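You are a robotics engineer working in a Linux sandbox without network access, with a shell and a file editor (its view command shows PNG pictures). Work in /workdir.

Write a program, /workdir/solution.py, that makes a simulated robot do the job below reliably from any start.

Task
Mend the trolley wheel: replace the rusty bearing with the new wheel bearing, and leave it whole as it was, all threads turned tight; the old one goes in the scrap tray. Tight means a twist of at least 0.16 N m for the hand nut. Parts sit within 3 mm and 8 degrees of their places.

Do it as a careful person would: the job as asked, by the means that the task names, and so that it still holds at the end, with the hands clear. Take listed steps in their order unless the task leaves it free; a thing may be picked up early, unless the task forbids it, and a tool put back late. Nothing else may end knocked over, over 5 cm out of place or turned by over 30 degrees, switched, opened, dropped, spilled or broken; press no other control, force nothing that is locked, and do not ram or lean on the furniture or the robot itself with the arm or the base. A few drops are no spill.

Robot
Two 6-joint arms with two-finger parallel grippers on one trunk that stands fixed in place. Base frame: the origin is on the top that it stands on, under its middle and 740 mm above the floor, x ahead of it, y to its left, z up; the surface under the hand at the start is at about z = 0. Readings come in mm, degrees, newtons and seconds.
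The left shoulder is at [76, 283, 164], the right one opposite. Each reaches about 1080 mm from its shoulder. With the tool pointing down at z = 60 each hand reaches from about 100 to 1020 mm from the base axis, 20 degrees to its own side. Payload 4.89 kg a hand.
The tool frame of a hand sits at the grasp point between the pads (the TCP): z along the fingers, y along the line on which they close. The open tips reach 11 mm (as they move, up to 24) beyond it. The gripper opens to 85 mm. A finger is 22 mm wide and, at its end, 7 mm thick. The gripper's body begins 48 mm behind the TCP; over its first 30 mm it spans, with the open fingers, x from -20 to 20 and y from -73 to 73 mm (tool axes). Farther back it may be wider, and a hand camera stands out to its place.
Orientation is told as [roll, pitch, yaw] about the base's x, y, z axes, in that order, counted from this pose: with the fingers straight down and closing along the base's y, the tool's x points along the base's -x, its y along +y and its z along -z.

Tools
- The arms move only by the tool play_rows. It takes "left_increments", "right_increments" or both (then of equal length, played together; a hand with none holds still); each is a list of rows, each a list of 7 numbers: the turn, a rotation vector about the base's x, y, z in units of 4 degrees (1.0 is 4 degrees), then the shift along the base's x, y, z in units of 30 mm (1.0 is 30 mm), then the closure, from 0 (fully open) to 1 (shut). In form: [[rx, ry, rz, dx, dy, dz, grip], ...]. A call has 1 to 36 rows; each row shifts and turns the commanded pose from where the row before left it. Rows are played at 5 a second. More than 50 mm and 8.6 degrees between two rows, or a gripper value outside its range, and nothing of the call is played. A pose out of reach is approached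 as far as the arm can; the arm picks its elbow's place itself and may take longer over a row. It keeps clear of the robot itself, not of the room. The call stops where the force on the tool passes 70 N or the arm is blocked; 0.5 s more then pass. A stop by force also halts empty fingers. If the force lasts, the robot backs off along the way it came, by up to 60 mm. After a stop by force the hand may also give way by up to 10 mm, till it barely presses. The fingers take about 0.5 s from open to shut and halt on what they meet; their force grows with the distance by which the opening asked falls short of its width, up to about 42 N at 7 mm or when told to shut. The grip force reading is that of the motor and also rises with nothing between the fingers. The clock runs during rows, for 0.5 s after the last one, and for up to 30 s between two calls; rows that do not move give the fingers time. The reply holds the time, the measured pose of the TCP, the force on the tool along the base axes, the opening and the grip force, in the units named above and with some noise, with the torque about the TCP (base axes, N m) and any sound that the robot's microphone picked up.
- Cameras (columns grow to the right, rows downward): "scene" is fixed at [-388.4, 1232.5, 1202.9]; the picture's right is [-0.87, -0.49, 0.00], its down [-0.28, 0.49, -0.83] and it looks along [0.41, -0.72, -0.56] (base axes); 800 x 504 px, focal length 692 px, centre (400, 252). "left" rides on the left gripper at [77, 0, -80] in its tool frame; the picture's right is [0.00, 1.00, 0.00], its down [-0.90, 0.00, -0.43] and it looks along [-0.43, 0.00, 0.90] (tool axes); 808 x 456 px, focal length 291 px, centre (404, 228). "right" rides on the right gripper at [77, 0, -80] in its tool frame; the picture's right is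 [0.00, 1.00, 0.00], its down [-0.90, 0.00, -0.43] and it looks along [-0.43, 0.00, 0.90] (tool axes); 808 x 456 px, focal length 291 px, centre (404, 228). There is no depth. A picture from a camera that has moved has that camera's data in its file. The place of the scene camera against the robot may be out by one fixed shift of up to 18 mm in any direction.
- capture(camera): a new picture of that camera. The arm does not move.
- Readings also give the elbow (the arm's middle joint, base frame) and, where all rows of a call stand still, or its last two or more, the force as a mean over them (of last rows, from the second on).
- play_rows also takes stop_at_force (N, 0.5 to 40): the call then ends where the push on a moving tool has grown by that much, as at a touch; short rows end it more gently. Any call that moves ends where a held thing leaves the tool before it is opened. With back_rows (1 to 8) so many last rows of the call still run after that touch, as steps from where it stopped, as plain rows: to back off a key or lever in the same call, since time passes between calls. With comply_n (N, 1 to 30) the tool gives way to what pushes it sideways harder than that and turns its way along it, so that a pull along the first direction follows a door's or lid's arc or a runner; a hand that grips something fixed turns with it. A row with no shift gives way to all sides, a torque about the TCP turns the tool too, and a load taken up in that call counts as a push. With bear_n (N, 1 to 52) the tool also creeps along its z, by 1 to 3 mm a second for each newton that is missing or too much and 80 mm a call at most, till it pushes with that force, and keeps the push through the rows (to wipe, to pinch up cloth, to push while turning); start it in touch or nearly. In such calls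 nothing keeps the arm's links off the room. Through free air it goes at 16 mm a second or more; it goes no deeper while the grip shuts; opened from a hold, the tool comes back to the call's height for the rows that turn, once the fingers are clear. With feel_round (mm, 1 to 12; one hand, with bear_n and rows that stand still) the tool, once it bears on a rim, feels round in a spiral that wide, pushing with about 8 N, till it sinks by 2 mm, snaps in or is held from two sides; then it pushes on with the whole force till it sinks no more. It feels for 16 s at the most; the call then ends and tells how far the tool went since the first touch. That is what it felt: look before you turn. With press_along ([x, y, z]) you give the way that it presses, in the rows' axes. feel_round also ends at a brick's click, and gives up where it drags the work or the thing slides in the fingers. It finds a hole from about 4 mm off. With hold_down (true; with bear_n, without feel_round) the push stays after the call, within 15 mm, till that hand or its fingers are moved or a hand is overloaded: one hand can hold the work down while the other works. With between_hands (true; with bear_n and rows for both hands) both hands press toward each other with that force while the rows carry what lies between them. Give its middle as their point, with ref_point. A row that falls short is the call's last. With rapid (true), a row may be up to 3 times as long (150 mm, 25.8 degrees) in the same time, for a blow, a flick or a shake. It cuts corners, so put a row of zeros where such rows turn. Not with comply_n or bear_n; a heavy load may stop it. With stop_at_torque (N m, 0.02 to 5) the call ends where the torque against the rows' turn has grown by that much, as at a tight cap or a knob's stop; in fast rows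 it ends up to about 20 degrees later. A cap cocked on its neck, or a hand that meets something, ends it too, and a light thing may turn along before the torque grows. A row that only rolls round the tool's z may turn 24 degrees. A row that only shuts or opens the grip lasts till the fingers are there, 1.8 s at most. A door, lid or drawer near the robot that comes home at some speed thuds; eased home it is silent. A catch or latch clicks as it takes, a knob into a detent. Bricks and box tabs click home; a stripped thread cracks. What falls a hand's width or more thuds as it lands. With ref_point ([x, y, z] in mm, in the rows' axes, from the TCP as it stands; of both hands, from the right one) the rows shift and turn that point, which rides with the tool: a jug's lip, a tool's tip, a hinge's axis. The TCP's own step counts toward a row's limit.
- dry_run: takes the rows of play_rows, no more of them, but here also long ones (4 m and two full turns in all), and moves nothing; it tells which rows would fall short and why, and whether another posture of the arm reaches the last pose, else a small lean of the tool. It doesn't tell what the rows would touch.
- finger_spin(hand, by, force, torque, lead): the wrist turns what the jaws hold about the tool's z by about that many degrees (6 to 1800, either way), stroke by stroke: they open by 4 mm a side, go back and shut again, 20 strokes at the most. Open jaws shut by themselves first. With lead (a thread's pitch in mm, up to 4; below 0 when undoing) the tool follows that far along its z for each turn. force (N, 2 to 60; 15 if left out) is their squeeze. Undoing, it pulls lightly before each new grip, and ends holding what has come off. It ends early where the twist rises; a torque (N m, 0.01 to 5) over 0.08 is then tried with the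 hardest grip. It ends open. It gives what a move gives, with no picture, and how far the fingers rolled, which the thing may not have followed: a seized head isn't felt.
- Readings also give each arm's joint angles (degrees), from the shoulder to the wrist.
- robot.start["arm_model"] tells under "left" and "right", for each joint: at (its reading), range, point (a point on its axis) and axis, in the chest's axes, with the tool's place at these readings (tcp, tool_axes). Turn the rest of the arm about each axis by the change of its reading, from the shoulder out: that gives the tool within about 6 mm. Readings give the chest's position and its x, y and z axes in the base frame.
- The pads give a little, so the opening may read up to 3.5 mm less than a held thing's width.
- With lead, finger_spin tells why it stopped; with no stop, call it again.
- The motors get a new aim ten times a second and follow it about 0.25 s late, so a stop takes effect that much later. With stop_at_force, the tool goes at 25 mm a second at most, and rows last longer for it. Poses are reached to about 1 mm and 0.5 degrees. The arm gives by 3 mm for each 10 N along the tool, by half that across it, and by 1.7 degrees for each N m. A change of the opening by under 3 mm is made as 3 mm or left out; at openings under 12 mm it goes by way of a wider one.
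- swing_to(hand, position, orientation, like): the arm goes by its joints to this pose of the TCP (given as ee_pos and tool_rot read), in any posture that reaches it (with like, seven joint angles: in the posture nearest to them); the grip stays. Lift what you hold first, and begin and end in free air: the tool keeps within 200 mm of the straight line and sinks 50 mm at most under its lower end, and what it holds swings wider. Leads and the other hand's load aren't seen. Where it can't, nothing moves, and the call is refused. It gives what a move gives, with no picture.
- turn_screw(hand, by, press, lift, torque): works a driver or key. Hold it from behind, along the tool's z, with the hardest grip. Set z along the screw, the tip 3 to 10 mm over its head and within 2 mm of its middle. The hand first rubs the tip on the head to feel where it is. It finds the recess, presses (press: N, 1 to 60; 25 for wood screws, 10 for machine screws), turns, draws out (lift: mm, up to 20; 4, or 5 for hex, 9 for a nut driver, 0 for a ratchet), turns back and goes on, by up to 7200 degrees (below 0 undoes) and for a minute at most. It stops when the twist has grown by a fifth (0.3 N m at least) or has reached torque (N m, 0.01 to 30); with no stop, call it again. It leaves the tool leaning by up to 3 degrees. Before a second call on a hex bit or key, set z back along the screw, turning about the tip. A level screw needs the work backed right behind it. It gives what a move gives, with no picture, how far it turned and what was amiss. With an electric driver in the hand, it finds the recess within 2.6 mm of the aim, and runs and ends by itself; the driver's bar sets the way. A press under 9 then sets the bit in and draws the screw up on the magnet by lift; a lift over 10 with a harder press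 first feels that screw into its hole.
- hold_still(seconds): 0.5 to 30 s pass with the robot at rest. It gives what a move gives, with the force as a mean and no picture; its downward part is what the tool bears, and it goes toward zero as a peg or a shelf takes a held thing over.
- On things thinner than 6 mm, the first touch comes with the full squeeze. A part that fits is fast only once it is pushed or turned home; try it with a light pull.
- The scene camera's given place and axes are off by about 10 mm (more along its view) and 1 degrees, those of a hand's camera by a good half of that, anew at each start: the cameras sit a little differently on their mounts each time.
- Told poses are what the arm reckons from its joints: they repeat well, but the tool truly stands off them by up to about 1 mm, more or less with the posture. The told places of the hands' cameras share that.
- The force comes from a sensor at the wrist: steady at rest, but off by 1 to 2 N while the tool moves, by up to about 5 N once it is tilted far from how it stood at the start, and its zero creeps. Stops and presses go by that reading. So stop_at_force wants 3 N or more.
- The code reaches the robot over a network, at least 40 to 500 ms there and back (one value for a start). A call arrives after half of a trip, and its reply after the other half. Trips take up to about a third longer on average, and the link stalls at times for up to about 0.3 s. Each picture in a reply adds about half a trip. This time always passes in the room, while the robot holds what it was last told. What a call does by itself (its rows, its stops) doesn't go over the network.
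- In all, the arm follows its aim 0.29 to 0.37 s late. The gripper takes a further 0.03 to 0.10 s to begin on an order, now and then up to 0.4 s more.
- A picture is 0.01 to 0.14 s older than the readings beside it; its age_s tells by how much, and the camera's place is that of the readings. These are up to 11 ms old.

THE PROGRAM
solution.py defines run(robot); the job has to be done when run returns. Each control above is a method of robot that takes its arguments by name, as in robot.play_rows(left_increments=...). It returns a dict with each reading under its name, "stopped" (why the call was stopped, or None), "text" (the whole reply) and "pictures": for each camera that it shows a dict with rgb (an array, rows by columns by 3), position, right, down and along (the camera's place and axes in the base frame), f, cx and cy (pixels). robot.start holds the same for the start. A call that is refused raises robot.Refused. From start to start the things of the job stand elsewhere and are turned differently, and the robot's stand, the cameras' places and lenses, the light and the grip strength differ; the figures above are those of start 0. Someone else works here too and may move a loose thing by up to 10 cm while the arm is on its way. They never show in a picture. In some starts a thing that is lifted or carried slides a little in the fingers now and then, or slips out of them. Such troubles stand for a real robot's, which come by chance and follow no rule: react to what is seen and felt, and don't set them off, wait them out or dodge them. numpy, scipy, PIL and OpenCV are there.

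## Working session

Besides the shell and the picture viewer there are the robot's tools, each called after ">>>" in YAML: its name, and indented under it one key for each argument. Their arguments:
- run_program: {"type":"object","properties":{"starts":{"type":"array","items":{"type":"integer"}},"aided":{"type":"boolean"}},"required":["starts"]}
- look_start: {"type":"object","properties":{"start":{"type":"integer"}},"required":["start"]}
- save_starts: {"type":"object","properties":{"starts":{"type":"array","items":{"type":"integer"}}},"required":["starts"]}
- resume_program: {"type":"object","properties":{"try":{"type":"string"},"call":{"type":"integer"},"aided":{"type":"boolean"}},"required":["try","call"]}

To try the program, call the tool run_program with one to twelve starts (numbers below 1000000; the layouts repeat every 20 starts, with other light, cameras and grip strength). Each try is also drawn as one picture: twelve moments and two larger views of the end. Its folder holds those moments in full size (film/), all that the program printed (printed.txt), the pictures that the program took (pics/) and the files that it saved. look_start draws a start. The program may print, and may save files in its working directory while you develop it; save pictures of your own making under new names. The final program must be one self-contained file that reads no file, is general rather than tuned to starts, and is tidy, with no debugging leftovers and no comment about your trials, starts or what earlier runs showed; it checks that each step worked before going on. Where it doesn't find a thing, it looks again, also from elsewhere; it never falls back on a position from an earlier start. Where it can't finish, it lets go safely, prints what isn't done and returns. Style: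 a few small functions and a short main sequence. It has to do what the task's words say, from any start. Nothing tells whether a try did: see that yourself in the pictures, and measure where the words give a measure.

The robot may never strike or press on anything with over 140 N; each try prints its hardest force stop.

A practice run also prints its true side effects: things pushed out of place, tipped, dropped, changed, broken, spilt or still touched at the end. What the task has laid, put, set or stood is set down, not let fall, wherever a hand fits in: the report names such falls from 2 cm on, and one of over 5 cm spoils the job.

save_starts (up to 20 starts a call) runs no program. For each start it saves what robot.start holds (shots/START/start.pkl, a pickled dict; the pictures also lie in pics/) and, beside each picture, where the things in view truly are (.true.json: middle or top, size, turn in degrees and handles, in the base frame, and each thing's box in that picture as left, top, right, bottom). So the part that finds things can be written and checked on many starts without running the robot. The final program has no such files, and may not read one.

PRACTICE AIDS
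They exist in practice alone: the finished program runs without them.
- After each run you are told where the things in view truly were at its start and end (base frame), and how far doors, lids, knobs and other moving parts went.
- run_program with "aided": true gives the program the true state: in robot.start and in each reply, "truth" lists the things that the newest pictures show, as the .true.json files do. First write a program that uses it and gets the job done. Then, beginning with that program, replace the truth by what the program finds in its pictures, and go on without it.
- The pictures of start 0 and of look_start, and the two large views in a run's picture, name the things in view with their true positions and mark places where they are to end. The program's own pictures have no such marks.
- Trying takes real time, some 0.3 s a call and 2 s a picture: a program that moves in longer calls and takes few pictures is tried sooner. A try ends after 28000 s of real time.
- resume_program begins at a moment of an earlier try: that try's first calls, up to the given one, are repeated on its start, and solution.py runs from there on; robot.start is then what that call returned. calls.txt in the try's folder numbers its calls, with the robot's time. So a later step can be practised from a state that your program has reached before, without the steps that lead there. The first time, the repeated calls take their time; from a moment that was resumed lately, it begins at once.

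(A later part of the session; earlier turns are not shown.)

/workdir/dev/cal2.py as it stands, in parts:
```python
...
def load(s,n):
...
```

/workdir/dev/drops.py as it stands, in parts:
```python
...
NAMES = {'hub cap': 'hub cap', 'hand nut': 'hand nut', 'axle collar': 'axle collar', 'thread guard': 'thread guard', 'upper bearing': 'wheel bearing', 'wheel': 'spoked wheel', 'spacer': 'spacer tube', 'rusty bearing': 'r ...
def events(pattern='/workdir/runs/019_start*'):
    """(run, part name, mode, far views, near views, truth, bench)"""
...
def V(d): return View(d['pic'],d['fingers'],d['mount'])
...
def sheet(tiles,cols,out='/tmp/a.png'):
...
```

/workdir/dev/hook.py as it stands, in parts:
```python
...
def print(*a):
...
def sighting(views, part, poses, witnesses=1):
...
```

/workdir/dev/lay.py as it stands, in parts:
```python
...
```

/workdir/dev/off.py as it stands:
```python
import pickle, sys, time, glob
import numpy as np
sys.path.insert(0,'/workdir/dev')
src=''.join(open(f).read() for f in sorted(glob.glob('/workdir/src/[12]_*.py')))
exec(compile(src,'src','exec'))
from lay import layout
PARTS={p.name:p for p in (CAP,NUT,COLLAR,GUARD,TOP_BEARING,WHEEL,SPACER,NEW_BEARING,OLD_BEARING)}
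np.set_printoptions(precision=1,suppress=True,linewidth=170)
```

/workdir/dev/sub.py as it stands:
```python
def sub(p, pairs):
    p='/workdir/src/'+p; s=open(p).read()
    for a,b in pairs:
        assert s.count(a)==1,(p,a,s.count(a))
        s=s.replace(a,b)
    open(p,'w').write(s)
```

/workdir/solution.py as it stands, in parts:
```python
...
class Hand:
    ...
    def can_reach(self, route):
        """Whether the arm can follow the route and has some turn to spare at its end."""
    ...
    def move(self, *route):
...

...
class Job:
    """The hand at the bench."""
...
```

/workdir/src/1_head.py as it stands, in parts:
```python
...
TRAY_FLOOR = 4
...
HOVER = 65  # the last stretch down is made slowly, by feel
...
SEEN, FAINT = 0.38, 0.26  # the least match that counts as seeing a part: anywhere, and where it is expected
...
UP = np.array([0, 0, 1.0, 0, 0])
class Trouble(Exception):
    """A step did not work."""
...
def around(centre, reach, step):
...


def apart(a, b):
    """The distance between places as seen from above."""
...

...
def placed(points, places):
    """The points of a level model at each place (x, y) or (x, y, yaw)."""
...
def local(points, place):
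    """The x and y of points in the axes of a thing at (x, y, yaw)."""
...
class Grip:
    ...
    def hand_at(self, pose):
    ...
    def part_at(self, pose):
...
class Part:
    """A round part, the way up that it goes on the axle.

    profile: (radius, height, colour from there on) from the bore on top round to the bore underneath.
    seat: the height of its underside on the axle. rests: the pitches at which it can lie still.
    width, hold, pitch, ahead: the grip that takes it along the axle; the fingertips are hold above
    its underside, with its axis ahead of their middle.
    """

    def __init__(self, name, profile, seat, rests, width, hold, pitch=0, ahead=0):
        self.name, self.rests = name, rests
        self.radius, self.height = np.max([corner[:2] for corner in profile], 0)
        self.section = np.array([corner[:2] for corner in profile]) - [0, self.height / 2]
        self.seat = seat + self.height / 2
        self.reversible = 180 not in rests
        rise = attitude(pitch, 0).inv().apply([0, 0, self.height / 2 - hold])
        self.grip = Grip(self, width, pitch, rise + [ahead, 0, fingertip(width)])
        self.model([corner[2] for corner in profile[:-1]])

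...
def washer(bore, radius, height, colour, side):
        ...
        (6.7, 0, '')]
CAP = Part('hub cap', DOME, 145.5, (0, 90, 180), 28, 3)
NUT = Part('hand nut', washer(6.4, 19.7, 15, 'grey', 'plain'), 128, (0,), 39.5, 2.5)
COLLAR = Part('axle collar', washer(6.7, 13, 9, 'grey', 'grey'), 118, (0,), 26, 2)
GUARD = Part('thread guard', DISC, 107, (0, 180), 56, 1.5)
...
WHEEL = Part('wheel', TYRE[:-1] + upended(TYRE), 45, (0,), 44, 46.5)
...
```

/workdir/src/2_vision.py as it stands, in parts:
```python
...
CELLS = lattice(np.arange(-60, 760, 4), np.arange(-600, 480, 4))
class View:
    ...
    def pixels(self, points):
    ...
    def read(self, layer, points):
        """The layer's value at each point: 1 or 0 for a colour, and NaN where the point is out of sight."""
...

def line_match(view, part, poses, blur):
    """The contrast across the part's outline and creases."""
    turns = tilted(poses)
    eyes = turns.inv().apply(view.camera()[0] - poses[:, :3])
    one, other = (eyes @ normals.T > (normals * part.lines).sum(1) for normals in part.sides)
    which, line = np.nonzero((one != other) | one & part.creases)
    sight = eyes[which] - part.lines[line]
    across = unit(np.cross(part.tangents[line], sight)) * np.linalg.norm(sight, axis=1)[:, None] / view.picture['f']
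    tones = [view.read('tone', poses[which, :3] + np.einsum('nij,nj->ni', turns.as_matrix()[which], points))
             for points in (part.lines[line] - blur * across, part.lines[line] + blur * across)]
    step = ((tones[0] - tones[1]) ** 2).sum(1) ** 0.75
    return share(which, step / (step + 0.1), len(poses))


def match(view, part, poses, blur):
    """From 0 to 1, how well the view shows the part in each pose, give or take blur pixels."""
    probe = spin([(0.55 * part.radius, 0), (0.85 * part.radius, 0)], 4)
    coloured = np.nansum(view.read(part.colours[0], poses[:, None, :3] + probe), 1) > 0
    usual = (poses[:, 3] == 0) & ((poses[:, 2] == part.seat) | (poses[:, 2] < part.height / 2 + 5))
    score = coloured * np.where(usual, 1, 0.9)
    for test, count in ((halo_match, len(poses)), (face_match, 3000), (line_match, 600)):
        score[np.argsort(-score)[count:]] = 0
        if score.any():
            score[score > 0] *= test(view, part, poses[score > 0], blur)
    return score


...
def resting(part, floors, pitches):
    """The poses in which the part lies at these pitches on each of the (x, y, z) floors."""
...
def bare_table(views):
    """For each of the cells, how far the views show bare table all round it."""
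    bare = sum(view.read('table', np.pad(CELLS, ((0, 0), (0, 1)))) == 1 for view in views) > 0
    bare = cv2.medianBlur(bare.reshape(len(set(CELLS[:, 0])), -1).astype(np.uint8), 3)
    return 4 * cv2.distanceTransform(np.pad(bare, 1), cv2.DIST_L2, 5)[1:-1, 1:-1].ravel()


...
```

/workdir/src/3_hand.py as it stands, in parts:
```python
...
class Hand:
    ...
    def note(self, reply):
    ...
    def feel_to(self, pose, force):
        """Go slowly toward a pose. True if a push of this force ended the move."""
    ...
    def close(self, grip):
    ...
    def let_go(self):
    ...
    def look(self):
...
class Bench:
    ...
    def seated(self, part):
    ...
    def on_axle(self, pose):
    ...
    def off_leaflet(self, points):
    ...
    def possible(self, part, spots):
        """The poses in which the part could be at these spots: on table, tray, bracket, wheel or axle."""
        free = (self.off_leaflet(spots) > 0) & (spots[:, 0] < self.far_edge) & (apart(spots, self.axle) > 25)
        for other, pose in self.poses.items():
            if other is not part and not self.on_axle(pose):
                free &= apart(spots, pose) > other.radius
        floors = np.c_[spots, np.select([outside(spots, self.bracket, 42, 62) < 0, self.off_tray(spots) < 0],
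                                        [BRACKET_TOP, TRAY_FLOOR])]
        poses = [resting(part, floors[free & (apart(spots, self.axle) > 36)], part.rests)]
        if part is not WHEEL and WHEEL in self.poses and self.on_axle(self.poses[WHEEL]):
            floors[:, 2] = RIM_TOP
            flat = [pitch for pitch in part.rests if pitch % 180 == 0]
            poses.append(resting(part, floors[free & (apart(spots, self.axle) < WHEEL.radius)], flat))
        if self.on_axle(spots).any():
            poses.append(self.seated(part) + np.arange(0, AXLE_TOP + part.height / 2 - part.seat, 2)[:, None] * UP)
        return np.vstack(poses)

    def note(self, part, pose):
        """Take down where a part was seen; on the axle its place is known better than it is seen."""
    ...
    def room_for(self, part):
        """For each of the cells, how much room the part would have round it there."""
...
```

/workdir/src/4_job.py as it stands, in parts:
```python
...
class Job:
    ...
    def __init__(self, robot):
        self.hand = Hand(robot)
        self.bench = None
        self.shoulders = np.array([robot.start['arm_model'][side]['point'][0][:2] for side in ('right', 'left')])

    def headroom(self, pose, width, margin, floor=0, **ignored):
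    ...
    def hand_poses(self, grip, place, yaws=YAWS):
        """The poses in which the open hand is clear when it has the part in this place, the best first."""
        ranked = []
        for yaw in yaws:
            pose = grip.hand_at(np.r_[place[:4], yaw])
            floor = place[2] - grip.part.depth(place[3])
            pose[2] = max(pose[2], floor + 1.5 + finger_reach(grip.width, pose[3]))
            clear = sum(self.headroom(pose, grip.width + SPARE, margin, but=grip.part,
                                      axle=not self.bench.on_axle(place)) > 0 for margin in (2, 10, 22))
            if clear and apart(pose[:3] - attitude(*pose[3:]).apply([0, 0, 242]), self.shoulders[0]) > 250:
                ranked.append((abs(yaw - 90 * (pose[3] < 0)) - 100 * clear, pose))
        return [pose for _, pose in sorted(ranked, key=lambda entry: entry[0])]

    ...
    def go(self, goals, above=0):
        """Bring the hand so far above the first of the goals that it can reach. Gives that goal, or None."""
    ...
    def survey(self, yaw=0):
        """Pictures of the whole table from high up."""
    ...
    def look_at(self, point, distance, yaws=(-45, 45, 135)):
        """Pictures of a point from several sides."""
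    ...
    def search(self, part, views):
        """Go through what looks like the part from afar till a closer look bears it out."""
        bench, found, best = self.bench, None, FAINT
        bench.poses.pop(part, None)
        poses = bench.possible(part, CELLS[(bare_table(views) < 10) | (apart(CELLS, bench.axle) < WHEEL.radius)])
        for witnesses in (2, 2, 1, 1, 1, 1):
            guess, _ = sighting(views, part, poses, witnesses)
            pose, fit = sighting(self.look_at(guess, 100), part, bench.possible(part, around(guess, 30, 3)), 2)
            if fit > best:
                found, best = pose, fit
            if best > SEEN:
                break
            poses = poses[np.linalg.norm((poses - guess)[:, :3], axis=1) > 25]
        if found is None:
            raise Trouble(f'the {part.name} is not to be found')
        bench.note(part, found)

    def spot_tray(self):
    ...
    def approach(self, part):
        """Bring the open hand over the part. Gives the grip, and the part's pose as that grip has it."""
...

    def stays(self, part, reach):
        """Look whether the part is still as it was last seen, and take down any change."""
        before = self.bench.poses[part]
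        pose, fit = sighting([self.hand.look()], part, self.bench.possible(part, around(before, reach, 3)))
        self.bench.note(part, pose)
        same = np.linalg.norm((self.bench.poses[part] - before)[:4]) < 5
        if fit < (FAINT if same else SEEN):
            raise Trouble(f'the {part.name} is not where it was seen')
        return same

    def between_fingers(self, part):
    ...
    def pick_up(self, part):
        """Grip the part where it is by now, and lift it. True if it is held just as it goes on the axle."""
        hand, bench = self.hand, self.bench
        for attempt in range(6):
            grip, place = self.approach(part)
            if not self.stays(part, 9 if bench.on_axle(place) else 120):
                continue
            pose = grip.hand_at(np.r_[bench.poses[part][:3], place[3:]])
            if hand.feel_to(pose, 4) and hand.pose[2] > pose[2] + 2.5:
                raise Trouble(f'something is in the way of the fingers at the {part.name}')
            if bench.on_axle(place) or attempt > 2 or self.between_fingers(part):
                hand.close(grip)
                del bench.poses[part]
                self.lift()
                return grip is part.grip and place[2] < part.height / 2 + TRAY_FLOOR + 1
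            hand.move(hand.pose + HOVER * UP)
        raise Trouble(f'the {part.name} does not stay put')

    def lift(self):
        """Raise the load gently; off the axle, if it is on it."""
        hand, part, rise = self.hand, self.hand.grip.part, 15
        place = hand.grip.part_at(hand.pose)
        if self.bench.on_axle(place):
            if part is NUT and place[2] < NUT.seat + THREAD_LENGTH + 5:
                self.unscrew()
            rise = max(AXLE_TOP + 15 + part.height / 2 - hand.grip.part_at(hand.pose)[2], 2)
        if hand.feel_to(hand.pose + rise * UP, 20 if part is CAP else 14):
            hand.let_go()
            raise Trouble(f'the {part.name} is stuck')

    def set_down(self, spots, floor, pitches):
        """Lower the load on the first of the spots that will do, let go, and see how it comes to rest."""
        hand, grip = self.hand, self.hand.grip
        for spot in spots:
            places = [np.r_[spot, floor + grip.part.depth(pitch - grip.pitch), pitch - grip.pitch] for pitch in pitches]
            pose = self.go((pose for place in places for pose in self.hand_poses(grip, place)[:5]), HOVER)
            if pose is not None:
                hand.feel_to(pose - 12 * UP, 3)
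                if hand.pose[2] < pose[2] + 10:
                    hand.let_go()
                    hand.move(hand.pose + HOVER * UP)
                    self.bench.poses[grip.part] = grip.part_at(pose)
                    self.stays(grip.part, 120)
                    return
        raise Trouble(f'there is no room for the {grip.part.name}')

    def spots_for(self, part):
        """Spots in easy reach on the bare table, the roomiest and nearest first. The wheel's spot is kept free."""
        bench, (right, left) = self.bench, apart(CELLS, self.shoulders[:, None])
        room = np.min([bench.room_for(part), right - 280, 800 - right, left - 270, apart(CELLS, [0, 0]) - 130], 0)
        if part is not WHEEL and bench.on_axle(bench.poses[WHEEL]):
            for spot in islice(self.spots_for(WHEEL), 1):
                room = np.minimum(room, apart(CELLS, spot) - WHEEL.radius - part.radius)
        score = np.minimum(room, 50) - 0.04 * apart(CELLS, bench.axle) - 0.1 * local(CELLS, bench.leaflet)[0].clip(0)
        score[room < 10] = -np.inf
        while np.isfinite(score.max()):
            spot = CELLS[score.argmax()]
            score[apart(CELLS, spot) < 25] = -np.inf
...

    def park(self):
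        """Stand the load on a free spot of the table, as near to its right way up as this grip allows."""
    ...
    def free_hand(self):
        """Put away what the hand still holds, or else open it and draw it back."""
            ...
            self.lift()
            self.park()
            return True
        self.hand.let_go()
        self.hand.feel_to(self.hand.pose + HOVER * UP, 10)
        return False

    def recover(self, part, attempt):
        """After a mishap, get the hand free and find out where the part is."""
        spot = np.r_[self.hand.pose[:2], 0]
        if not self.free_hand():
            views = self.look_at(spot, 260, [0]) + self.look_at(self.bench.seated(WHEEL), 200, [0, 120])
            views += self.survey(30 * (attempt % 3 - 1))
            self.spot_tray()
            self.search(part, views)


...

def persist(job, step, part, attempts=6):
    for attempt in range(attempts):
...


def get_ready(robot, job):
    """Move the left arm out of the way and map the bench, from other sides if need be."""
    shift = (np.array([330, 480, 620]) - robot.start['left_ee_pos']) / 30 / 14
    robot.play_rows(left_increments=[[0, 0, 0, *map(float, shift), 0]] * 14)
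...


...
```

View /tmp/a.png

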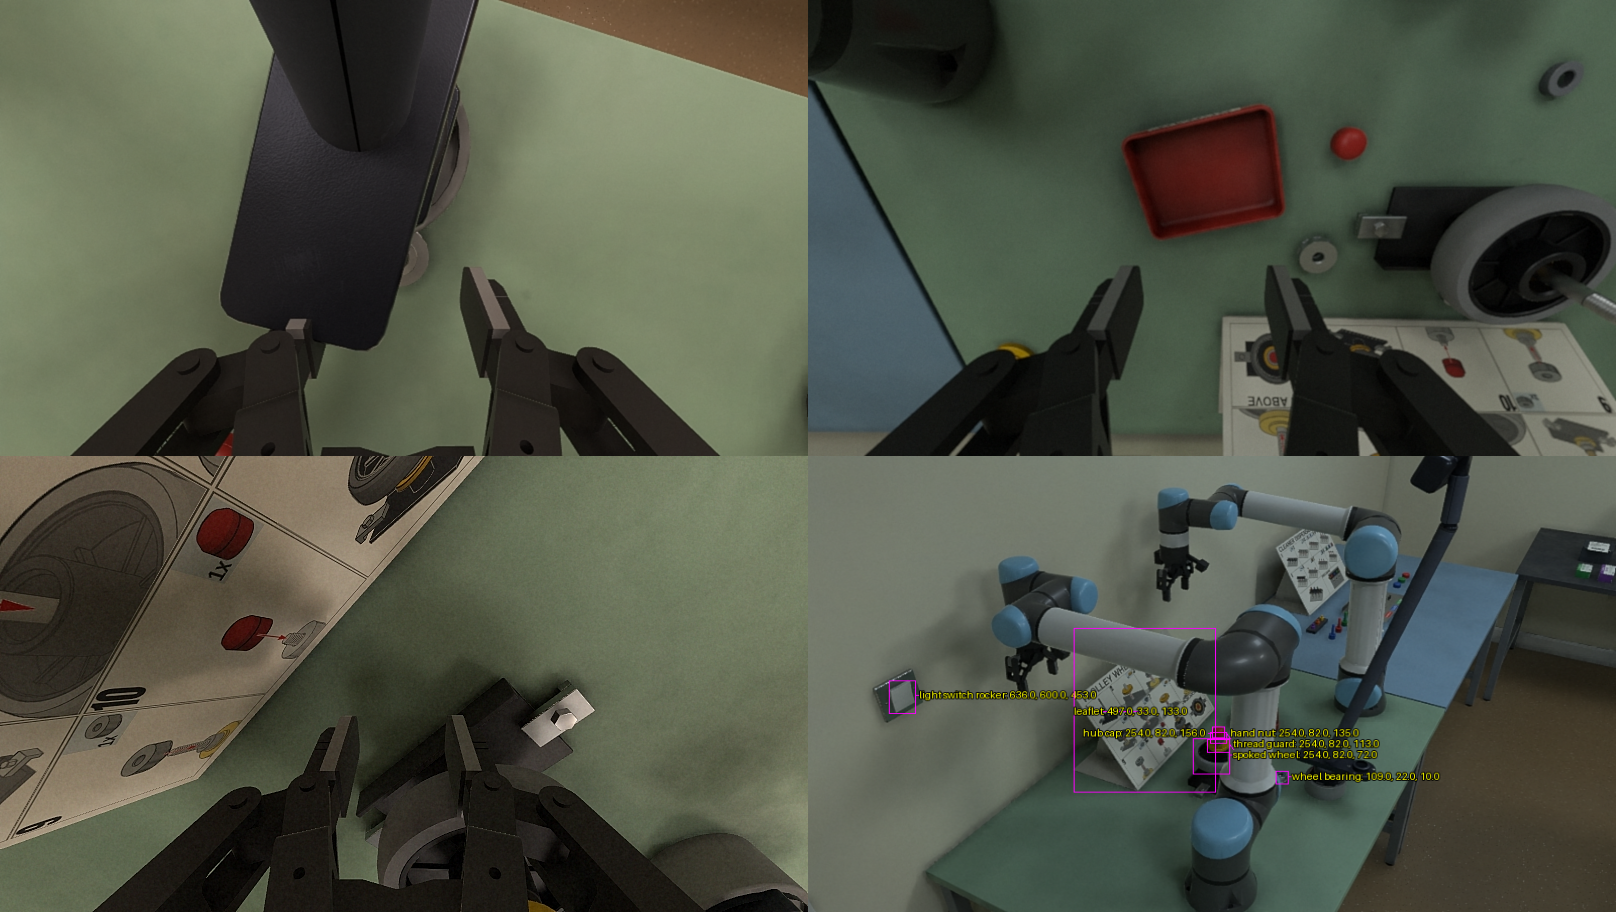

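```bash
cd /workdir && python3 dev/lay.py | cut -c1-150 && cat src/[0-9]_*.py > solution.py && cat >> solution.py <<'E'


def run(robot):
    job = Job(robot); hand = job.hand
    at = np.array(robot.start['left_ee_pos'])
    hand.move(np.array([350, -50, 300, 0, 0.0]))
    for goal in ([330, 480, 620], [300, 290, 690], [200, 200, 690]):
        shift = (np.array(goal) - at) / 30 / 14
        r = robot.play_rows(left_increments=[[0, 0, 0, *map(float, shift), 0]] * 14); at = np.array(r['left_ee_pos'])
        print(goal, at, r['left_joint angles'], r['left_elbow'])
        for x in range(320, 40, -40):
            line = ''
            for y in range(380, 60, -40):
                ok = '.'
                for mark, pitch, yaw in (('0', 0, 0), ('0', 0, 90), ('2', -20, 120), ('4', -40, 120), ('4', 40, -60)):
                    if hand.can_reach([np.array([x, y, 110, pitch, yaw]), np.array([x, y, 25, pitch, yaw])]):
                        ok = mark; break
                line += ok + ' '
            print(x, line)
E
```

```text
0 [('hub cap', [254, 82], -90), ('wheel b', [109, 22], 177), ('scrap t', [282, -180], 27), ('leaflet', [497, 33], -87)] []
1 [('hub cap', [354, 82], -90), ('wheel b', [391, -49], 136), ('scrap t', [260, -102], 37), ('leaflet', [567, 0], -83)] ['bearing@98']
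2 [('hub cap', [204, 32], -90), ('wheel b', [243, -84], 74), ('scrap t', [162, -270], 132), ('leaflet', [459, 124], -93)] []
3 [('hub cap', [254, 82], -90), ('wheel b', [28, -131], -33), ('scrap t', [279, -91], -142), ('leaflet', [520, 115], -90)] []
4 [('hub cap', [204, 82], -90), ('wheel b', [115, -27], -17), ('scrap t', [156, -151], 78), ('leaflet', [459, 51], -88)] []
5 [('hub cap', [304, 82], -90), ('wheel b', [186, -180], 53), ('scrap t', [456, -131], -3), ('leaflet', [552, 147], -90)] []
6 [('hub cap', [254, -18], -90), ('wheel b', [51, -163], -113), ('scrap t', [366, -302], -84), ('leaflet', [460, 37], -96)] []
7 [('hub cap', [254, 82], -90), ('wheel b', [18, -91], 9), ('scrap t', [251, -193], -95), ('leaflet', [486, 99], -96)] ['bearing@98']
8 [('hub cap', [354, 82], -90), ('wheel b', [434, -50], 2), ('scrap t', [207, -197], -179), ('leaflet', [589, -1], -94)] []
9 [('hub cap', [354, 82], -90), ('wheel b', [290, -70], 148), ('scrap t', [427, -229], -84), ('leaflet', [600, 82], -89)] []
10 [('hub cap', [254, 82], -90), ('wheel b', [341, 115], -78), ('scrap t', [198, -177], -78), ('leaflet', [480, 48], -91)] []
11 [('hub cap', [354, 32], -90), ('wheel b', [173, -121], -65), ('scrap t', [513, -163], -96), ('leaflet', [595, 140], -89)] []
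12 [('hub cap', [254, -18], -90), ('wheel b', [138, -2], 123), ('scrap t', [284, -273], -93), ('leaflet', [472, 43], -98)] []
13 [('hub cap', [254, 82], -90), ('wheel b', [221, -72], -79), ('scrap t', [275, -279], -173), ('leaflet', [493, 22], -91)] ['bearing@98']
14 [('hub cap', [254, 82], -90), ('wheel b', [68, -113], 27), ('scrap t', [205, -115], 93), ('leaflet', [489, 151], -87)] []
15 [('hub cap', [254, 32], -90), ('wheel b', [170, -233], -105), ('scrap t', [144, -109], -155), ('leaflet', [443, 151], -88)] []
16 [('hub cap', [304, -18], -90), ('wheel b', [199, -224], 131), ('scrap t', [452, -261], -114), ('leaflet', [539, 71], -85)] ['bearing@98', 'rusty@47
17 [('hub cap', [254, 82], -90), ('wheel b', [193, -183], 153), ('scrap t', [314, -66], -166), ('leaflet', [507, 144], -92)] []
18 [('hub cap', [354, -18], -90), ('wheel b', [299, -266], -143), ('scrap t', [414, -298], -115), ('leaflet', [582, 61], -80)] ['bearing@98', 'rusty@4
19 [('hub cap', [254, 82], -90), ('wheel b', [266, -93], -15), ('scrap t', [202, -227], -76), ('leaflet', [489, 31], -89)] ['bearing@98']
```

>>> run_program:
  starts: [0]
  aided: true

```text
start 0: the program ran to its end; ended at 174 s after 415 calls; force stops 0; side effects: none; picture: runs/026_start0/film.png
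truly, at the start (base frame, mm): wheel bearing middle [109.0, 22.0, 10.0], turned 177.0 degrees; thread guard middle [254.0, 82.0, 113.0], turned -90.0 degrees; spoked wheel middle [254.0, 82.0, 72.0], turned -90.0 degrees; hand nut middle [254.0, 82.0, 135.0], turned -90.0 degrees; hub cap middle [254.0, 82.0, 156.0], turned -90.0 degrees; light switch rocker middle [636.0, 600.0, 453.0], turned to 7.0 degrees (shut -7.0, open 7.0); leaflet middle [497.0, 33.0, 133.0], turned -87.0 degrees
truly, at the end (base frame, mm): thread guard middle [254.0, 82.0, 113.0], turned -90.0 degrees; spoked wheel middle [254.0, 82.0, 72.0], turned -90.0 degrees; hand nut middle [254.0, 82.0, 135.0], turned -90.0 degrees; hub cap middle [254.0, 82.0, 156.0], turned -90.0 degrees; scrap tray top [282.0, -180.0, 4.0], turned 27.0 degrees; leaflet middle [497.0, 33.0, 133.0], turned -87.0 degrees; scrap tray middle [282.0, -180.0, 15.0], turned 27.0 degrees
truly, parts that move: light switch rocker turns from -7 (shut) to 7 (open) degrees: 7 at the start, 7 to 7 on the way, 7 at the end
[330, 480, 620] [329.7 479.1 620. ] [-41.5, -16.7, 0.0, 58.8, 42.2, 89.9, -41.5] [-27.0, 333.9, 571.0]
320 0 0 0 0 0 0 0 0 
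280 . . 2 2 0 0 0 0 
240 . . . 4 2 0 0 0 
200 . . . . 4 2 0 0 
160 . . . . 4 2 0 0 
120 . . . . . 2 0 0 
80 . . . . . 2 0 0 
[300, 290, 690] [300.2 290.3 690.5] [-1.0, -6.3, 0.0, 34.3, 28.1, 90.1, -0.9] [13.3, 412.0, 585.9]
320 0 0 0 0 0 0 0 0 
280 0 0 0 0 0 0 0 0 
240 0 0 0 0 0 0 0 0 
200 2 . 4 2 2 0 0 0 
160 . . . . 2 0 0 0 
120 . . . . 4 2 0 0 
80 . . . . . 4 0 0 
[200, 200, 690] [199.2 199.8 690.3] [26.8, -7.9, 0.0, 35.5, 27.6, 90.1, 26.8] [5.0, 439.9, 585.1]
320 0 0 0 0 0 0 0 0 
280 0 0 0 0 0 0 0 0 
240 0 0 0 0 0 0 0 0 
200 2 2 0 0 0 0 0 0 
160 . 2 0 0 0 0 0 0 
120 . . . 2 2 0 0 0 
80 . . . . 2 0 0 0
```

```bash
cd /workdir && cat > /tmp/e1.py <<'E'
exec(open('dev/sub.py').read())
sub('1_head.py',[("""CAP = Part('hub cap'""","""KNOB = [(6.4, 15, 'grey'), (19.7, 15, 'plain'), (19.7, 3, 'grey'), (11, 3, 'plain'), (11, 0, 'grey'), (6.4, 0, '')]
CAP = Part('hub cap'"""),
("NUT = Part('hand nut', washer(6.4, 19.7, 15, 'grey', 'plain'), 128, (0,), 39.5, 2.5)","NUT = Part('hand nut', KNOB, 128, (0, 90, 180), 39.5, 2.5)")])
E
python3 /tmp/e1.py; cat > /tmp/n3.py <<'E'
exec(open('/workdir/dev/drops.py').read())
import re
def groups(name,pat):
    for run in sorted(glob.glob(pat)):
        try: L=open(run+'/log.txt').read()
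        except: continue
        for n,v in re.findall(r'see (\d+) %s .* v(\d) '%name,L):
            n=int(n); v=int(v)
            if v not in (1,3): continue
            fs=[f for f in sorted(glob.glob(run+'/v*.pkl')) if int(f[-8:-4])<=n][-v:]
            ds=[pickle.load(open(f,'rb')) for f in fs]
            c=[o for d in ds for o in d['truth'] or [] if o['name']==NAMES[name]]
            if c and c[-1]['centre'][2]<22: yield run[-11:],n,ds,c[-1]
if __name__=='__main__':
  name=sys.argv[1]; p=PARTS[name]
  for run,n,ds,o in groups(name,'/workdir/runs/02[34]_start*'):
    if len(ds)==1 and (ds[0]['pose'][2]<60 or o['tilt']<10 and n%3): continue
    vs=[V(d) for d in ds]; out=[]
    for pitch in p.rests:
        q,f=sighting(vs,p,resting(p,np.c_[around(np.array(o['centre']),12,3),np.zeros(81)],[pitch]),min(2,len(vs))); out.append('%d: %.2f'%(pitch,f))
    print(run,n,len(vs),'tilt',o['tilt'],out)
E
python3 /tmp/n3.py 'hand nut'
```

```text
/023_start0 111 1 tilt 0 ['0: 0.64', '90: 0.37', '180: 0.46']
/023_start0 309 1 tilt 0 ['0: 0.63', '90: 0.38', '180: 0.45']
023_start12 114 1 tilt 0 ['0: 0.62', '90: 0.34', '180: 0.45']
023_start14 111 1 tilt 0 ['0: 0.61', '90: 0.28', '180: 0.43']
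023_start14 312 1 tilt 0 ['0: 0.62', '90: 0.34', '180: 0.43']
/023_start3 111 1 tilt 0 ['0: 0.65', '90: 0.36', '180: 0.45']
/023_start3 354 1 tilt 0 ['0: 0.64', '90: 0.50', '180: 0.42']
/023_start4 111 1 tilt 0 ['0: 0.66', '90: 0.36', '180: 0.48']
/023_start6 111 1 tilt 0 ['0: 0.61', '90: 0.36', '180: 0.44']
/023_start9 360 1 tilt 0 ['0: 0.61', '90: 0.34', '180: 0.44']
024_start22 145 3 tilt 180 ['0: 0.62', '90: 0.33', '180: 0.59']
024_start22 149 1 tilt 180 ['0: 0.57', '90: 0.31', '180: 0.53']
024_start22 186 3 tilt 180 ['0: 0.61', '90: 0.32', '180: 0.59']
024_start22 190 1 tilt 180 ['0: 0.57', '90: 0.32', '180: 0.53']
024_start22 228 3 tilt 180 ['0: 0.60', '90: 0.33', '180: 0.59']
024_start22 232 1 tilt 180 ['0: 0.57', '90: 0.30', '180: 0.53']
024_start22 244 1 tilt 180 ['0: 0.56', '90: 0.33', '180: 0.56']
024_start22 479 1 tilt 180 ['0: 0.55', '90: 0.32', '180: 0.55']
024_start22 523 3 tilt 180 ['0: 0.56', '90: 0.30', '180: 0.56']
024_start22 527 1 tilt 180 ['0: 0.55', '90: 0.32', '180: 0.56']
024_start22 719 3 tilt 180 ['0: 0.67', '90: 0.31', '180: 0.61']
024_start22 724 1 tilt 180 ['0: 0.54', '90: 0.32', '180: 0.51']
024_start25 120 1 tilt 0 ['0: 0.59', '90: 0.34', '180: 0.42']
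024_start25 513 1 tilt 0 ['0: 0.57', '90: 0.34', '180: 0.41']
024_start25 566 3 tilt 180 ['0: 0.45', '90: 0.31', '180: 0.48']
024_start25 685 1 tilt 180 ['0: 0.09', '90: 0.19', '180: 0.08']
024_start25 730 3 tilt 180 ['0: 0.44', '90: 0.31', '180: 0.47']
024_start25 849 1 tilt 180 ['0: 0.10', '90: 0.20', '180: 0.08']
024_start25 895 3 tilt 180 ['0: 0.47', '90: 0.32', '180: 0.48']
024_start25 1014 1 tilt 180 ['0: 0.10', '90: 0.20', '180: 0.09']
024_start25 1059 3 tilt 180 ['0: 0.45', '90: 0.31', '180: 0.47']
024_start25 1178 1 tilt 180 ['0: 0.10', '90: 0.19', '180: 0.10']
024_start25 1224 3 tilt 180 ['0: 0.46', '90: 0.31', '180: 0.49']
024_start25 1343 1 tilt 180 ['0: 0.09', '90: 0.19', '180: 0.09']
024_start26 111 1 tilt 0 ['0: 0.64', '90: 0.34', '180: 0.45']
024_start28 490 3 tilt 0 ['0: 0.65', '90: 0.26', '180: 0.44']
024_start30 117 1 tilt 0 ['0: 0.60', '90: 0.38', '180: 0.42']
024_start33 162 3 tilt 0 ['0: 0.68', '90: 0.25', '180: 0.49']
024_start33 180 1 tilt 0 ['0: 0.78', '90: 0.13', '180: 0.50']
024_start33 417 1 tilt 0 ['0: 0.71', '90: 0.36', '180: 0.41']
```

```bash
cd /workdir && cat dev/t_drop.py | head -30; cat > /tmp/n4.py <<'E'
exec(open('/tmp/n3.py').read().split("if __name__")[0])
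import inspect
srcl=src[src.index('def line_match'):src.index('def match(')]
data=[]
for name in ('hand nut','hub cap','thread guard'):
    k={}
    for run,n,ds,o in groups(name,'/workdir/runs/02[0-4]_start*'):
        if len(ds)==1 and ds[0]['pose'][2]<60 or 10<o['tilt']<170: continue
        key=(len(ds),o['tilt']>90); k[key]=k.get(key,0)+1
        if k[key]<=(6 if len(ds)==1 else 9) : data.append((name,run,n,ds,o))
    for run,nm,mode,far,near,o,b in events():
        if nm==name and o and o['centre'][2]<22 and near and not 10<o['tilt']<170: data.append((name,run[-11:],0,near[:3],o))
res={}
for name,run,n,ds,o in data:
    vs=[V(d) for d in ds]; p=PARTS[name]
    for half in (0.1,0.04,0.015):
        exec(srcl.replace('step + 0.1','step + np.where(np.hypot(*part.lines[line, :2].T) < 0.8 * part.radius, %g, 0.1)'%half))
        f=[sighting(vs,p,resting(p,np.c_[around(np.array(o['centre']),9,3),np.zeros(49)],[pitch]),min(2,len(vs)))[1] for pitch in (0,180)]
        res.setdefault((name,len(vs)>1,o['tilt']>90,half),[]).append(f[1]/f[0])
np.set_printoptions(precision=2)
for k in sorted(res): print(k,np.array(res[k]))
E
python3 /tmp/n4.py
```

```text
exec(open('/workdir/dev/drops.py').read())
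from multiprocessing import Pool
ORDER=[CAP,NUT,COLLAR,GUARD,TOP_BEARING,WHEEL,SPACER,OLD_BEARING]
def poses(p,b,c,reach,step):
    xy=around(c,reach,step); r=apart(xy,b['axle']); wheel=ORDER.index(p)<5
    al,ac=local(xy,b['bracket']); onb=(abs(al)<42)&(abs(ac)<62)
    fl=np.c_[xy,np.where((r<62)&wheel,87,np.where(onb,26,0))]
    dep,acr=local(xy,b['leaflet']); fl=fl[(r>p.radius+6)&~((dep>0)&(abs(acr)<210))]
    P=resting(p,fl,p.rests); P=P[(P[:,2]<60)|(P[:,3]%180==0)]
    P=np.vstack([P,lattice(b['axle'][:1],b['axle'][1:],np.arange(p.seat,165+p.height/2,2),[0],[0]),lattice(b['axle'][:1],b['axle'][1:],[148+p.height/2],[30],np.arange(0,360,45))])
    return P[apart(P,c)<reach*1.5]
def job(e):
    run,name,mode,far,near,o,b=e; p=PARTS[name]
    if not far or o is None: return
    t0=time.time(); c=np.array(o['centre']); fv=[V(d) for d in far]
    P=poses(p,b,c+[11,17,0],150,4)
    q,s=sighting(fv,p,P,W); t1=time.time()
    qf,sf=sighting(fv,p,P[np.linalg.norm(P[:,:3]-c,axis=1)>p.radius+12],W)
    line='%s %-13s true %s t%3d | far %s t%4.0f %.2f (%.1fs) false %.2f t%d at %s'%(run[-2:],name,(c-[*b['axle'],0]).round(),o['tilt'],(q[:3]-c).round(),q[3],s,t1-t0,sf,qf[3],(qf[:3]-[*b['axle'],0]).round())
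    if near:
        nv=[V(d) for d in near]; t1=time.time()
        q,s=sighting(nv,p,poses(p,b,c+[3,2,0],20,2),2)
        line+=' | near %s t%4.0f %.2f (%.1fs)'%(q[:3]-c,q[3],s,time.time()-t1)
    return line
W=int(sys.argv[1])
if __name__=='__main__':
    E=list(events()); seen=set(); keep=[]
    for e in E:
        if e[5] is None: continue
        if apart(e[5]['centre'],e[6]['axle'])<2:
('hand nut', False, False, 0.015) [0.79 0.78 0.77 0.79 0.77 0.76]
('hand nut', False, False, 0.04) [0.76 0.75 0.74 0.76 0.72 0.73]
('hand nut', False, False, 0.1) [0.72 0.71 0.71 0.73 0.69 0.7 ]
('hand nut', False, True, 0.015) [0.98 0.96 0.97 1.01 1.01 1.03]
('hand nut', False, True, 0.04) [0.98 0.96 0.95 1.02 1.01 1.03]
('hand nut', False, True, 0.1) [0.94 0.93 0.92 1.01 1.   1.01]
('hand nut', True, False, 0.015) [0.73 0.7  0.76 0.73 0.7  0.7  0.75 0.76]
('hand nut', True, False, 0.04) [0.71 0.67 0.74 0.71 0.68 0.68 0.71 0.75]
('hand nut', True, False, 0.1) [0.69 0.67 0.72 0.69 0.67 0.68 0.69 0.73]
('hand nut', True, True, 0.015) [0.99 1.   0.99 1.03 0.96 1.04 1.07 1.02 1.04]
('hand nut', True, True, 0.04) [0.98 0.98 0.98 1.01 0.94 1.05 1.03 1.05 1.05]
('hand nut', True, True, 0.1) [0.96 0.96 0.96 0.99 0.92 1.07 1.03 1.01 1.04]
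('hub cap', False, False, 0.015) [0.67 0.64 0.68 0.66 0.63 0.65]
('hub cap', False, False, 0.04) [0.6  0.58 0.62 0.59 0.57 0.59]
('hub cap', False, False, 0.1) [0.56 0.54 0.58 0.55 0.53 0.54]
('hub cap', False, True, 0.015) [1.   0.91 1.   0.98 0.94 0.96]
('hub cap', False, True, 0.04) [0.97 0.91 0.99 0.96 0.93 0.94]
('hub cap', False, True, 0.1) [0.93 0.89 0.97 0.93 0.88 0.91]
('hub cap', True, False, 0.015) [0.57 0.61 0.57 0.57 0.56 0.58]
('hub cap', True, False, 0.04) [0.49 0.54 0.51 0.5  0.5  0.51]
('hub cap', True, False, 0.1) [0.44 0.47 0.45 0.44 0.45 0.46]
('hub cap', True, True, 0.015) [1.32 1.36 1.39]
('hub cap', True, True, 0.04) [1.29 1.34 1.35]
('hub cap', True, True, 0.1) [1.25 1.3  1.31]
('thread guard', False, False, 0.015) [0.85 0.85 0.85 0.85 0.84 0.85]
('thread guard', False, False, 0.04) [0.85 0.84 0.85 0.85 0.84 0.85]
('thread guard', False, False, 0.1) [0.86 0.86 0.86 0.85 0.84 0.86]
('thread guard', True, False, 0.015) [0.86 0.85 0.95 0.94 0.96 0.95 0.95 0.85 0.85 0.83]
('thread guard', True, False, 0.04) [0.87 0.87 0.97 0.96 0.99 0.97 0.97 0.87 0.85 0.83]
('thread guard', True, False, 0.1) [0.89 0.88 1.01 1.   1.03 1.02 1.01 0.89 0.87 0.85]
```

```bash
cd /workdir && cat > /tmp/e2.py <<'E'
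exec(open('dev/sub.py').read())
sub('1_head.py',[
("""    its underside, with its axis ahead of their middle.
""","""    its underside, with its axis ahead of their middle.
    upturned: the weight of a match upside down; over 1 where that side has the faint lines.
"""),
("pitch=0, ahead=0):\n        self.name, self.rests = name, rests","pitch=0, ahead=0, upturned=0.9):\n        self.name, self.rests, self.upturned = name, rests, upturned"),
("(0, 90, 180), 28, 3)","(0, 90, 180), 28, 3, upturned=1.15)"),
("(0, 90, 180), 39.5, 2.5)","(0, 90, 180), 39.5, 2.5, upturned=1.08)"),
("118, (0,), 26, 2)","118, (0, 90), 26, 2)"),
])
sub('2_vision.py',[
("score = coloured * np.where(usual, 1, 0.9)","score = coloured * np.select([usual, poses[:, 3] == 180], [1, part.upturned], 0.9)"),
("""    bare = sum(view.read('table', np.pad(CELLS, ((0, 0), (0, 1)))) == 1 for view in views) > 0
""","""    bare = np.zeros(len(CELLS), bool)
    for view in views:
        bare |= view.read('table', np.pad(CELLS, ((0, 0), (0, 1)))) == 1
"""),
])
sub('3_hand.py',[
("""        free = (self.off_leaflet(spots) > 0) & (spots[:, 0] < self.far_edge) & (apart(spots, self.axle) > 25)
""","""        free = (spots[:, 0] < self.far_edge) & (spots[:, 1] > self.side_edge)
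        free &= (self.off_leaflet(spots) > 0) & (apart(spots, self.axle) > 25)
"""),
])
sub('4_job.py',[
("""        self.bench = None
""","""        self.bench = None
        self.blocked = []  # poses of the hand that it did not get down to
"""),
("""                ranked.append((abs(yaw - 90 * (pose[3] < 0)) - 100 * clear, pose))""",
"""                failures = sum(apart(pose, bad) < 15 and abs((yaw - bad[4] + 90) % 180 - 90) < 40 for bad in self.blocked)
                ranked.append((abs(yaw - 90 * (pose[3] < 0)) - 100 * clear + 400 * failures, pose))"""),
("""        poses = bench.possible(part, CELLS[(bare_table(views) < 10) | (apart(CELLS, bench.axle) < WHEEL.radius)])
""","""        right, left = apart(CELLS, self.shoulders[:, None])
        covered = (bare_table(views) < 10) | (apart(CELLS, bench.axle) < WHEEL.radius)
        poses = bench.possible(part, CELLS[covered & (right > 200) & (left > 110)])
"""),
("""    def stays(self, part, reach):
        \"\"\"Look whether the part is still as it was last seen, and take down any change.\"\"\"
        before = self.bench.poses[part]
        pose, fit = sighting([self.hand.look()], part, self.bench.possible(part, around(before, reach, 3)))
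        self.bench.note(part, pose)
        same = np.linalg.norm((self.bench.poses[part] - before)[:4]) < 5
        if fit < (FAINT if same else SEEN):
            raise Trouble(f'the {part.name} is not where it was seen')
        return same
""","""    def stays(self, part):
        \"\"\"Whether one picture shows the part still as it was last seen. Takes down where it shows it.\"\"\"
        bench, before = self.bench, self.bench.poses[part]
        spots = around(before, 9 if bench.on_axle(before) else 120, 3)
        pose, fit = sighting([self.hand.look()], part, bench.possible(part, spots))
        if fit > FAINT:
            bench.note(part, pose)
        return fit > FAINT and np.linalg.norm((bench.poses[part] - before)[:4]) < 5

    def examine(self, part):
        \"\"\"Find out from several sides where and how the part lies.\"\"\"
        self.search(part, [self.hand.look()] + self.look_at(self.bench.poses[part], 150))
"""),
("""        for attempt in range(6):
            grip, place = self.approach(part)
            if not self.stays(part, 9 if bench.on_axle(place) else 120):
                continue
            pose = grip.hand_at(np.r_[bench.poses[part][:3], place[3:]])
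            if hand.feel_to(pose, 4) and hand.pose[2] > pose[2] + 2.5:
                raise Trouble(f'something is in the way of the fingers at the {part.name}')
            if bench.on_axle(place) or attempt > 2 or self.between_fingers(part):
                hand.close(grip)
                del bench.poses[part]
                self.lift()
                return grip is part.grip and place[2] < part.height / 2 + TRAY_FLOOR + 1
            hand.move(hand.pose + HOVER * UP)
        raise Trouble(f'the {part.name} does not stay put')
""","""        for by_feel in (False, False, True):
            grip, place = self.approach(part)
            if by_feel or self.stays(part):
                pose = grip.hand_at(np.r_[bench.poses[part][:3], place[3:]])
                if hand.feel_to(pose, 4) and hand.pose[2] > pose[2] + 2.5:
                    self.blocked.append(pose)
                    raise Trouble(f'something is in the way of the fingers at the {part.name}')
                if by_feel or bench.on_axle(place) or self.between_fingers(part):
                    break
                hand.move(hand.pose + HOVER * UP)
            self.examine(part)
        hand.close(grip)
        del bench.poses[part]
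        self.lift()
        return grip is part.grip and place[2] < part.height / 2 + TRAY_FLOOR + 1
"""),
("""                    hand.let_go()
                    hand.move(hand.pose + HOVER * UP)
                    self.bench.poses[grip.part] = grip.part_at(pose)
                    self.stays(grip.part, 120)
                    return
""","""                    return self.release(grip.part_at(pose))
"""),
("""    def set_down(self, spots, floor, pitches):
        \"\"\"Lower the load on the first of the spots that will do, let go, and see how it comes to rest.\"\"\"
""","""    def release(self, place):
        \"\"\"Let go of the load in this place, draw the hand back, and see how the part has come to rest.\"\"\"
        hand, part = self.hand, self.hand.grip.part
        hand.let_go()
        self.bench.poses[part] = place
        hand.move(hand.pose + HOVER * UP)
        if not self.stays(part):
            self.examine(part)

    def set_down(self, spots, floor, pitches):
        \"\"\"Lower the load on the first of the spots that will do, and let go.\"\"\"
"""),
("""        room = np.min([bench.room_for(part), right - 280, 800 - right, left - 270, apart(CELLS, [0, 0]) - 130], 0)
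""","""        ease = np.min([right - 280, 800 - right, left - 270, apart(CELLS, [0, 0]) - 130], 0)
        room = np.minimum(bench.room_for(part), ease)
"""),
("""        score = np.minimum(room, 50) - 0.04 * apart(CELLS, bench.axle) - 0.1 * local(CELLS, bench.leaflet)[0].clip(0)
""","""        score = np.minimum(room, 50) + 0.15 * np.minimum(ease, 100)
        score -= 0.04 * apart(CELLS, bench.axle) + 0.1 * local(CELLS, bench.leaflet)[0].clip(0)
"""),
("""        hand.let_go()
        hand.move(hand.pose + HOVER * UP)
        bench.poses[part] = bench.seated(part)
        if not self.stays(part, 9):
""","""        self.release(bench.seated(part))
        if (bench.poses[part] != bench.seated(part)).any():
"""),
("""            self.park()
            return True
        self.hand.let_go()
        self.hand.feel_to(self.hand.pose + HOVER * UP, 10)
        return False
""","""            self.park()
        else:
            self.hand.let_go()
            self.hand.feel_to(self.hand.pose + HOVER * UP, 10)
"""),
("""        spot = np.r_[self.hand.pose[:2], 0]
        if not self.free_hand():
            views = self.look_at(spot, 260, [0]) + self.look_at(self.bench.seated(WHEEL), 200, [0, 120])
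            views += self.survey(30 * (attempt % 3 - 1))
            self.spot_tray()
            self.search(part, views)
""","""        self.free_hand()
        views = self.look_at(self.hand.pose * (1 - UP), 260, [0])
        views += self.look_at(self.bench.seated(WHEEL), 200, [0, 120]) + self.survey(30 * (attempt % 3 - 1))
        self.spot_tray()
        self.search(part, views)
"""),
("attempts=6","attempts=10"),
("np.array([330, 480, 620])","np.array([160, 220, 710])"),
])
E
python3 /tmp/e2.py && cat > /tmp/n5.py <<'E'
exec(open('/workdir/dev/drops.py').read())
tiles=[]
for run,n in (('024_start22',10),('024_start22',19),('024_start22',25),('024_start22',149),('024_start27',19),('024_start27',238)):
    d=pickle.load(open('/workdir/runs/%s/v%04d.pkl'%(run,n),'rb')); b=pickle.load(open('/workdir/runs/%s/bench.pkl'%run,'rb')); v=V(d); v.mount=pickle.load(open(sorted(glob.glob('/workdir/runs/%s/v*.pkl'%run))[-1],'rb'))['mount']
    im=cv2.resize(np.ascontiguousarray(d['pic']['rgb'][...,::-1]),None,fx=2,fy=2); im=(255*(im/255)**0.6).astype(np.uint8)
    for hx,hy in ((42,62),(16,95)):
        P=placed(np.array([[-hx,-hy,26],[hx,-hy,26],[hx,hy,26],[-hx,hy,26.]]),b['bracket'][None])[0]
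        cv2.polylines(im,[(v.pixels(P)*2).astype(np.int32)],True,(0,255,255),1)
    c=placed(np.array([[0,-70,26.]]),b['bracket'][None])[0,0]
    u,w=(v.pixels(c)*2).astype(int); tiles.append(np.pad(im,((300,300),(300,300),(0,0)))[w+100:w+500,u+50:u+550])
sheet(tiles,3)
E
python3 /tmp/n5.py
```

```text
(no output)
```

View /tmp/a.png

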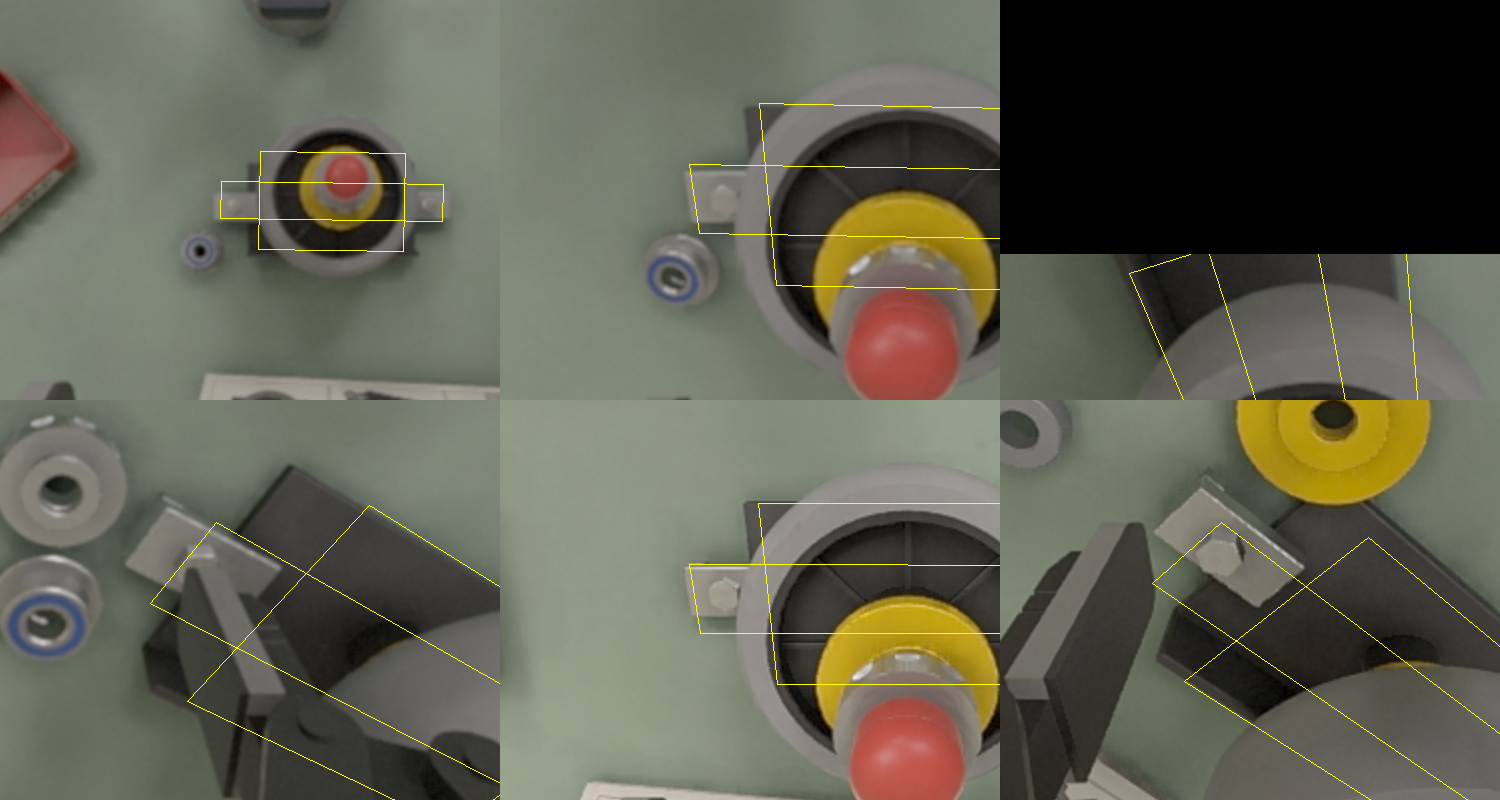

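```bash
cd /workdir && cat > /tmp/n6.py <<'E'
exec(open('/workdir/dev/drops.py').read())
run='024_start21'
b=pickle.load(open('/workdir/runs/%s/bench.pkl'%run,'rb')); print(b['bracket'])
ds=[pickle.load(open(f,'rb')) for f in sorted(glob.glob('/workdir/runs/%s/v*.pkl'%run))]
ds=[d for d in ds if 290<d['n']<420 and d['pose'][2]<300]
tiles=[]
def box(im,v,x0,x1,y0,y1,z,col):
    P=placed(np.array([[x0,y0,z],[x1,y0,z],[x1,y1,z],[x0,y1,z]],float),b['bracket'][None])[0]
    cv2.polylines(im,[(v.pixels(P)*2+0.5).astype(np.int32)],True,col,1)
for d in ds:
    v=V(d); c=np.r_[b['axle'],10]; u,w=v.pixels(c)
    if not (80<u<720 and 60<w<330): continue
    print(d['n'],d['pose'],d['tag'])
    im=cv2.resize(np.ascontiguousarray(d['pic']['rgb'][...,::-1]),None,fx=2,fy=2); im=(255*(im/255)**0.6).astype(np.uint8)
    box(im,v,-42,42,-75,75,5,(0,255,255)); box(im,v,-12,12,-103,103,12,(255,255,0))
    u,w=int(2*u),int(2*w); tiles.append(np.pad(im,((300,300),(300,300),(0,0)))[w+50:w+550,u:u+600])
sheet(tiles[:6],3)
E
python3 /tmp/n6.py
```

```text
[353.6  82.4   0. ]
313 [353.8  72.8 159.6 -32.8  90. ] pick_up(spacer)
329 [353.4  75.2 137.6 -32.9  90. ] pick_up(rusty bearing)
337 [ 259.8 -101.   200.1    0.     0.1] pick_up(rusty bearing)
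345 [ 264.1 -106.8  105.5  -32.9  120. ] set_down(_,4,_)
348 [ 261.1 -100.3  200.    -0.1    0. ] set_down(_,4,_)
352 [392.3 -55.  101.2 -33.1 105. ] pick_up(new bearing)
363 [353.8  75.8 138.5 -33.3  89.9] put_on()
381 [267.4 182.3 259.8  -0.1   0. ] recover(spacer,1)
384 [353.2  82.6 271.8   0.    0.1] recover(spacer,1)
387 [353.3  82.7 271.3   0.1 119.6] recover(spacer,1)
402 [ 260.5 -101.   200.2    0.     0. ] recover(spacer,1)
409 [287.8 213.4 160.1   0.4 -45.2] search(spacer,_)
412 [288.  214.4 111.   -0.2  45.2] search(spacer,_)
```

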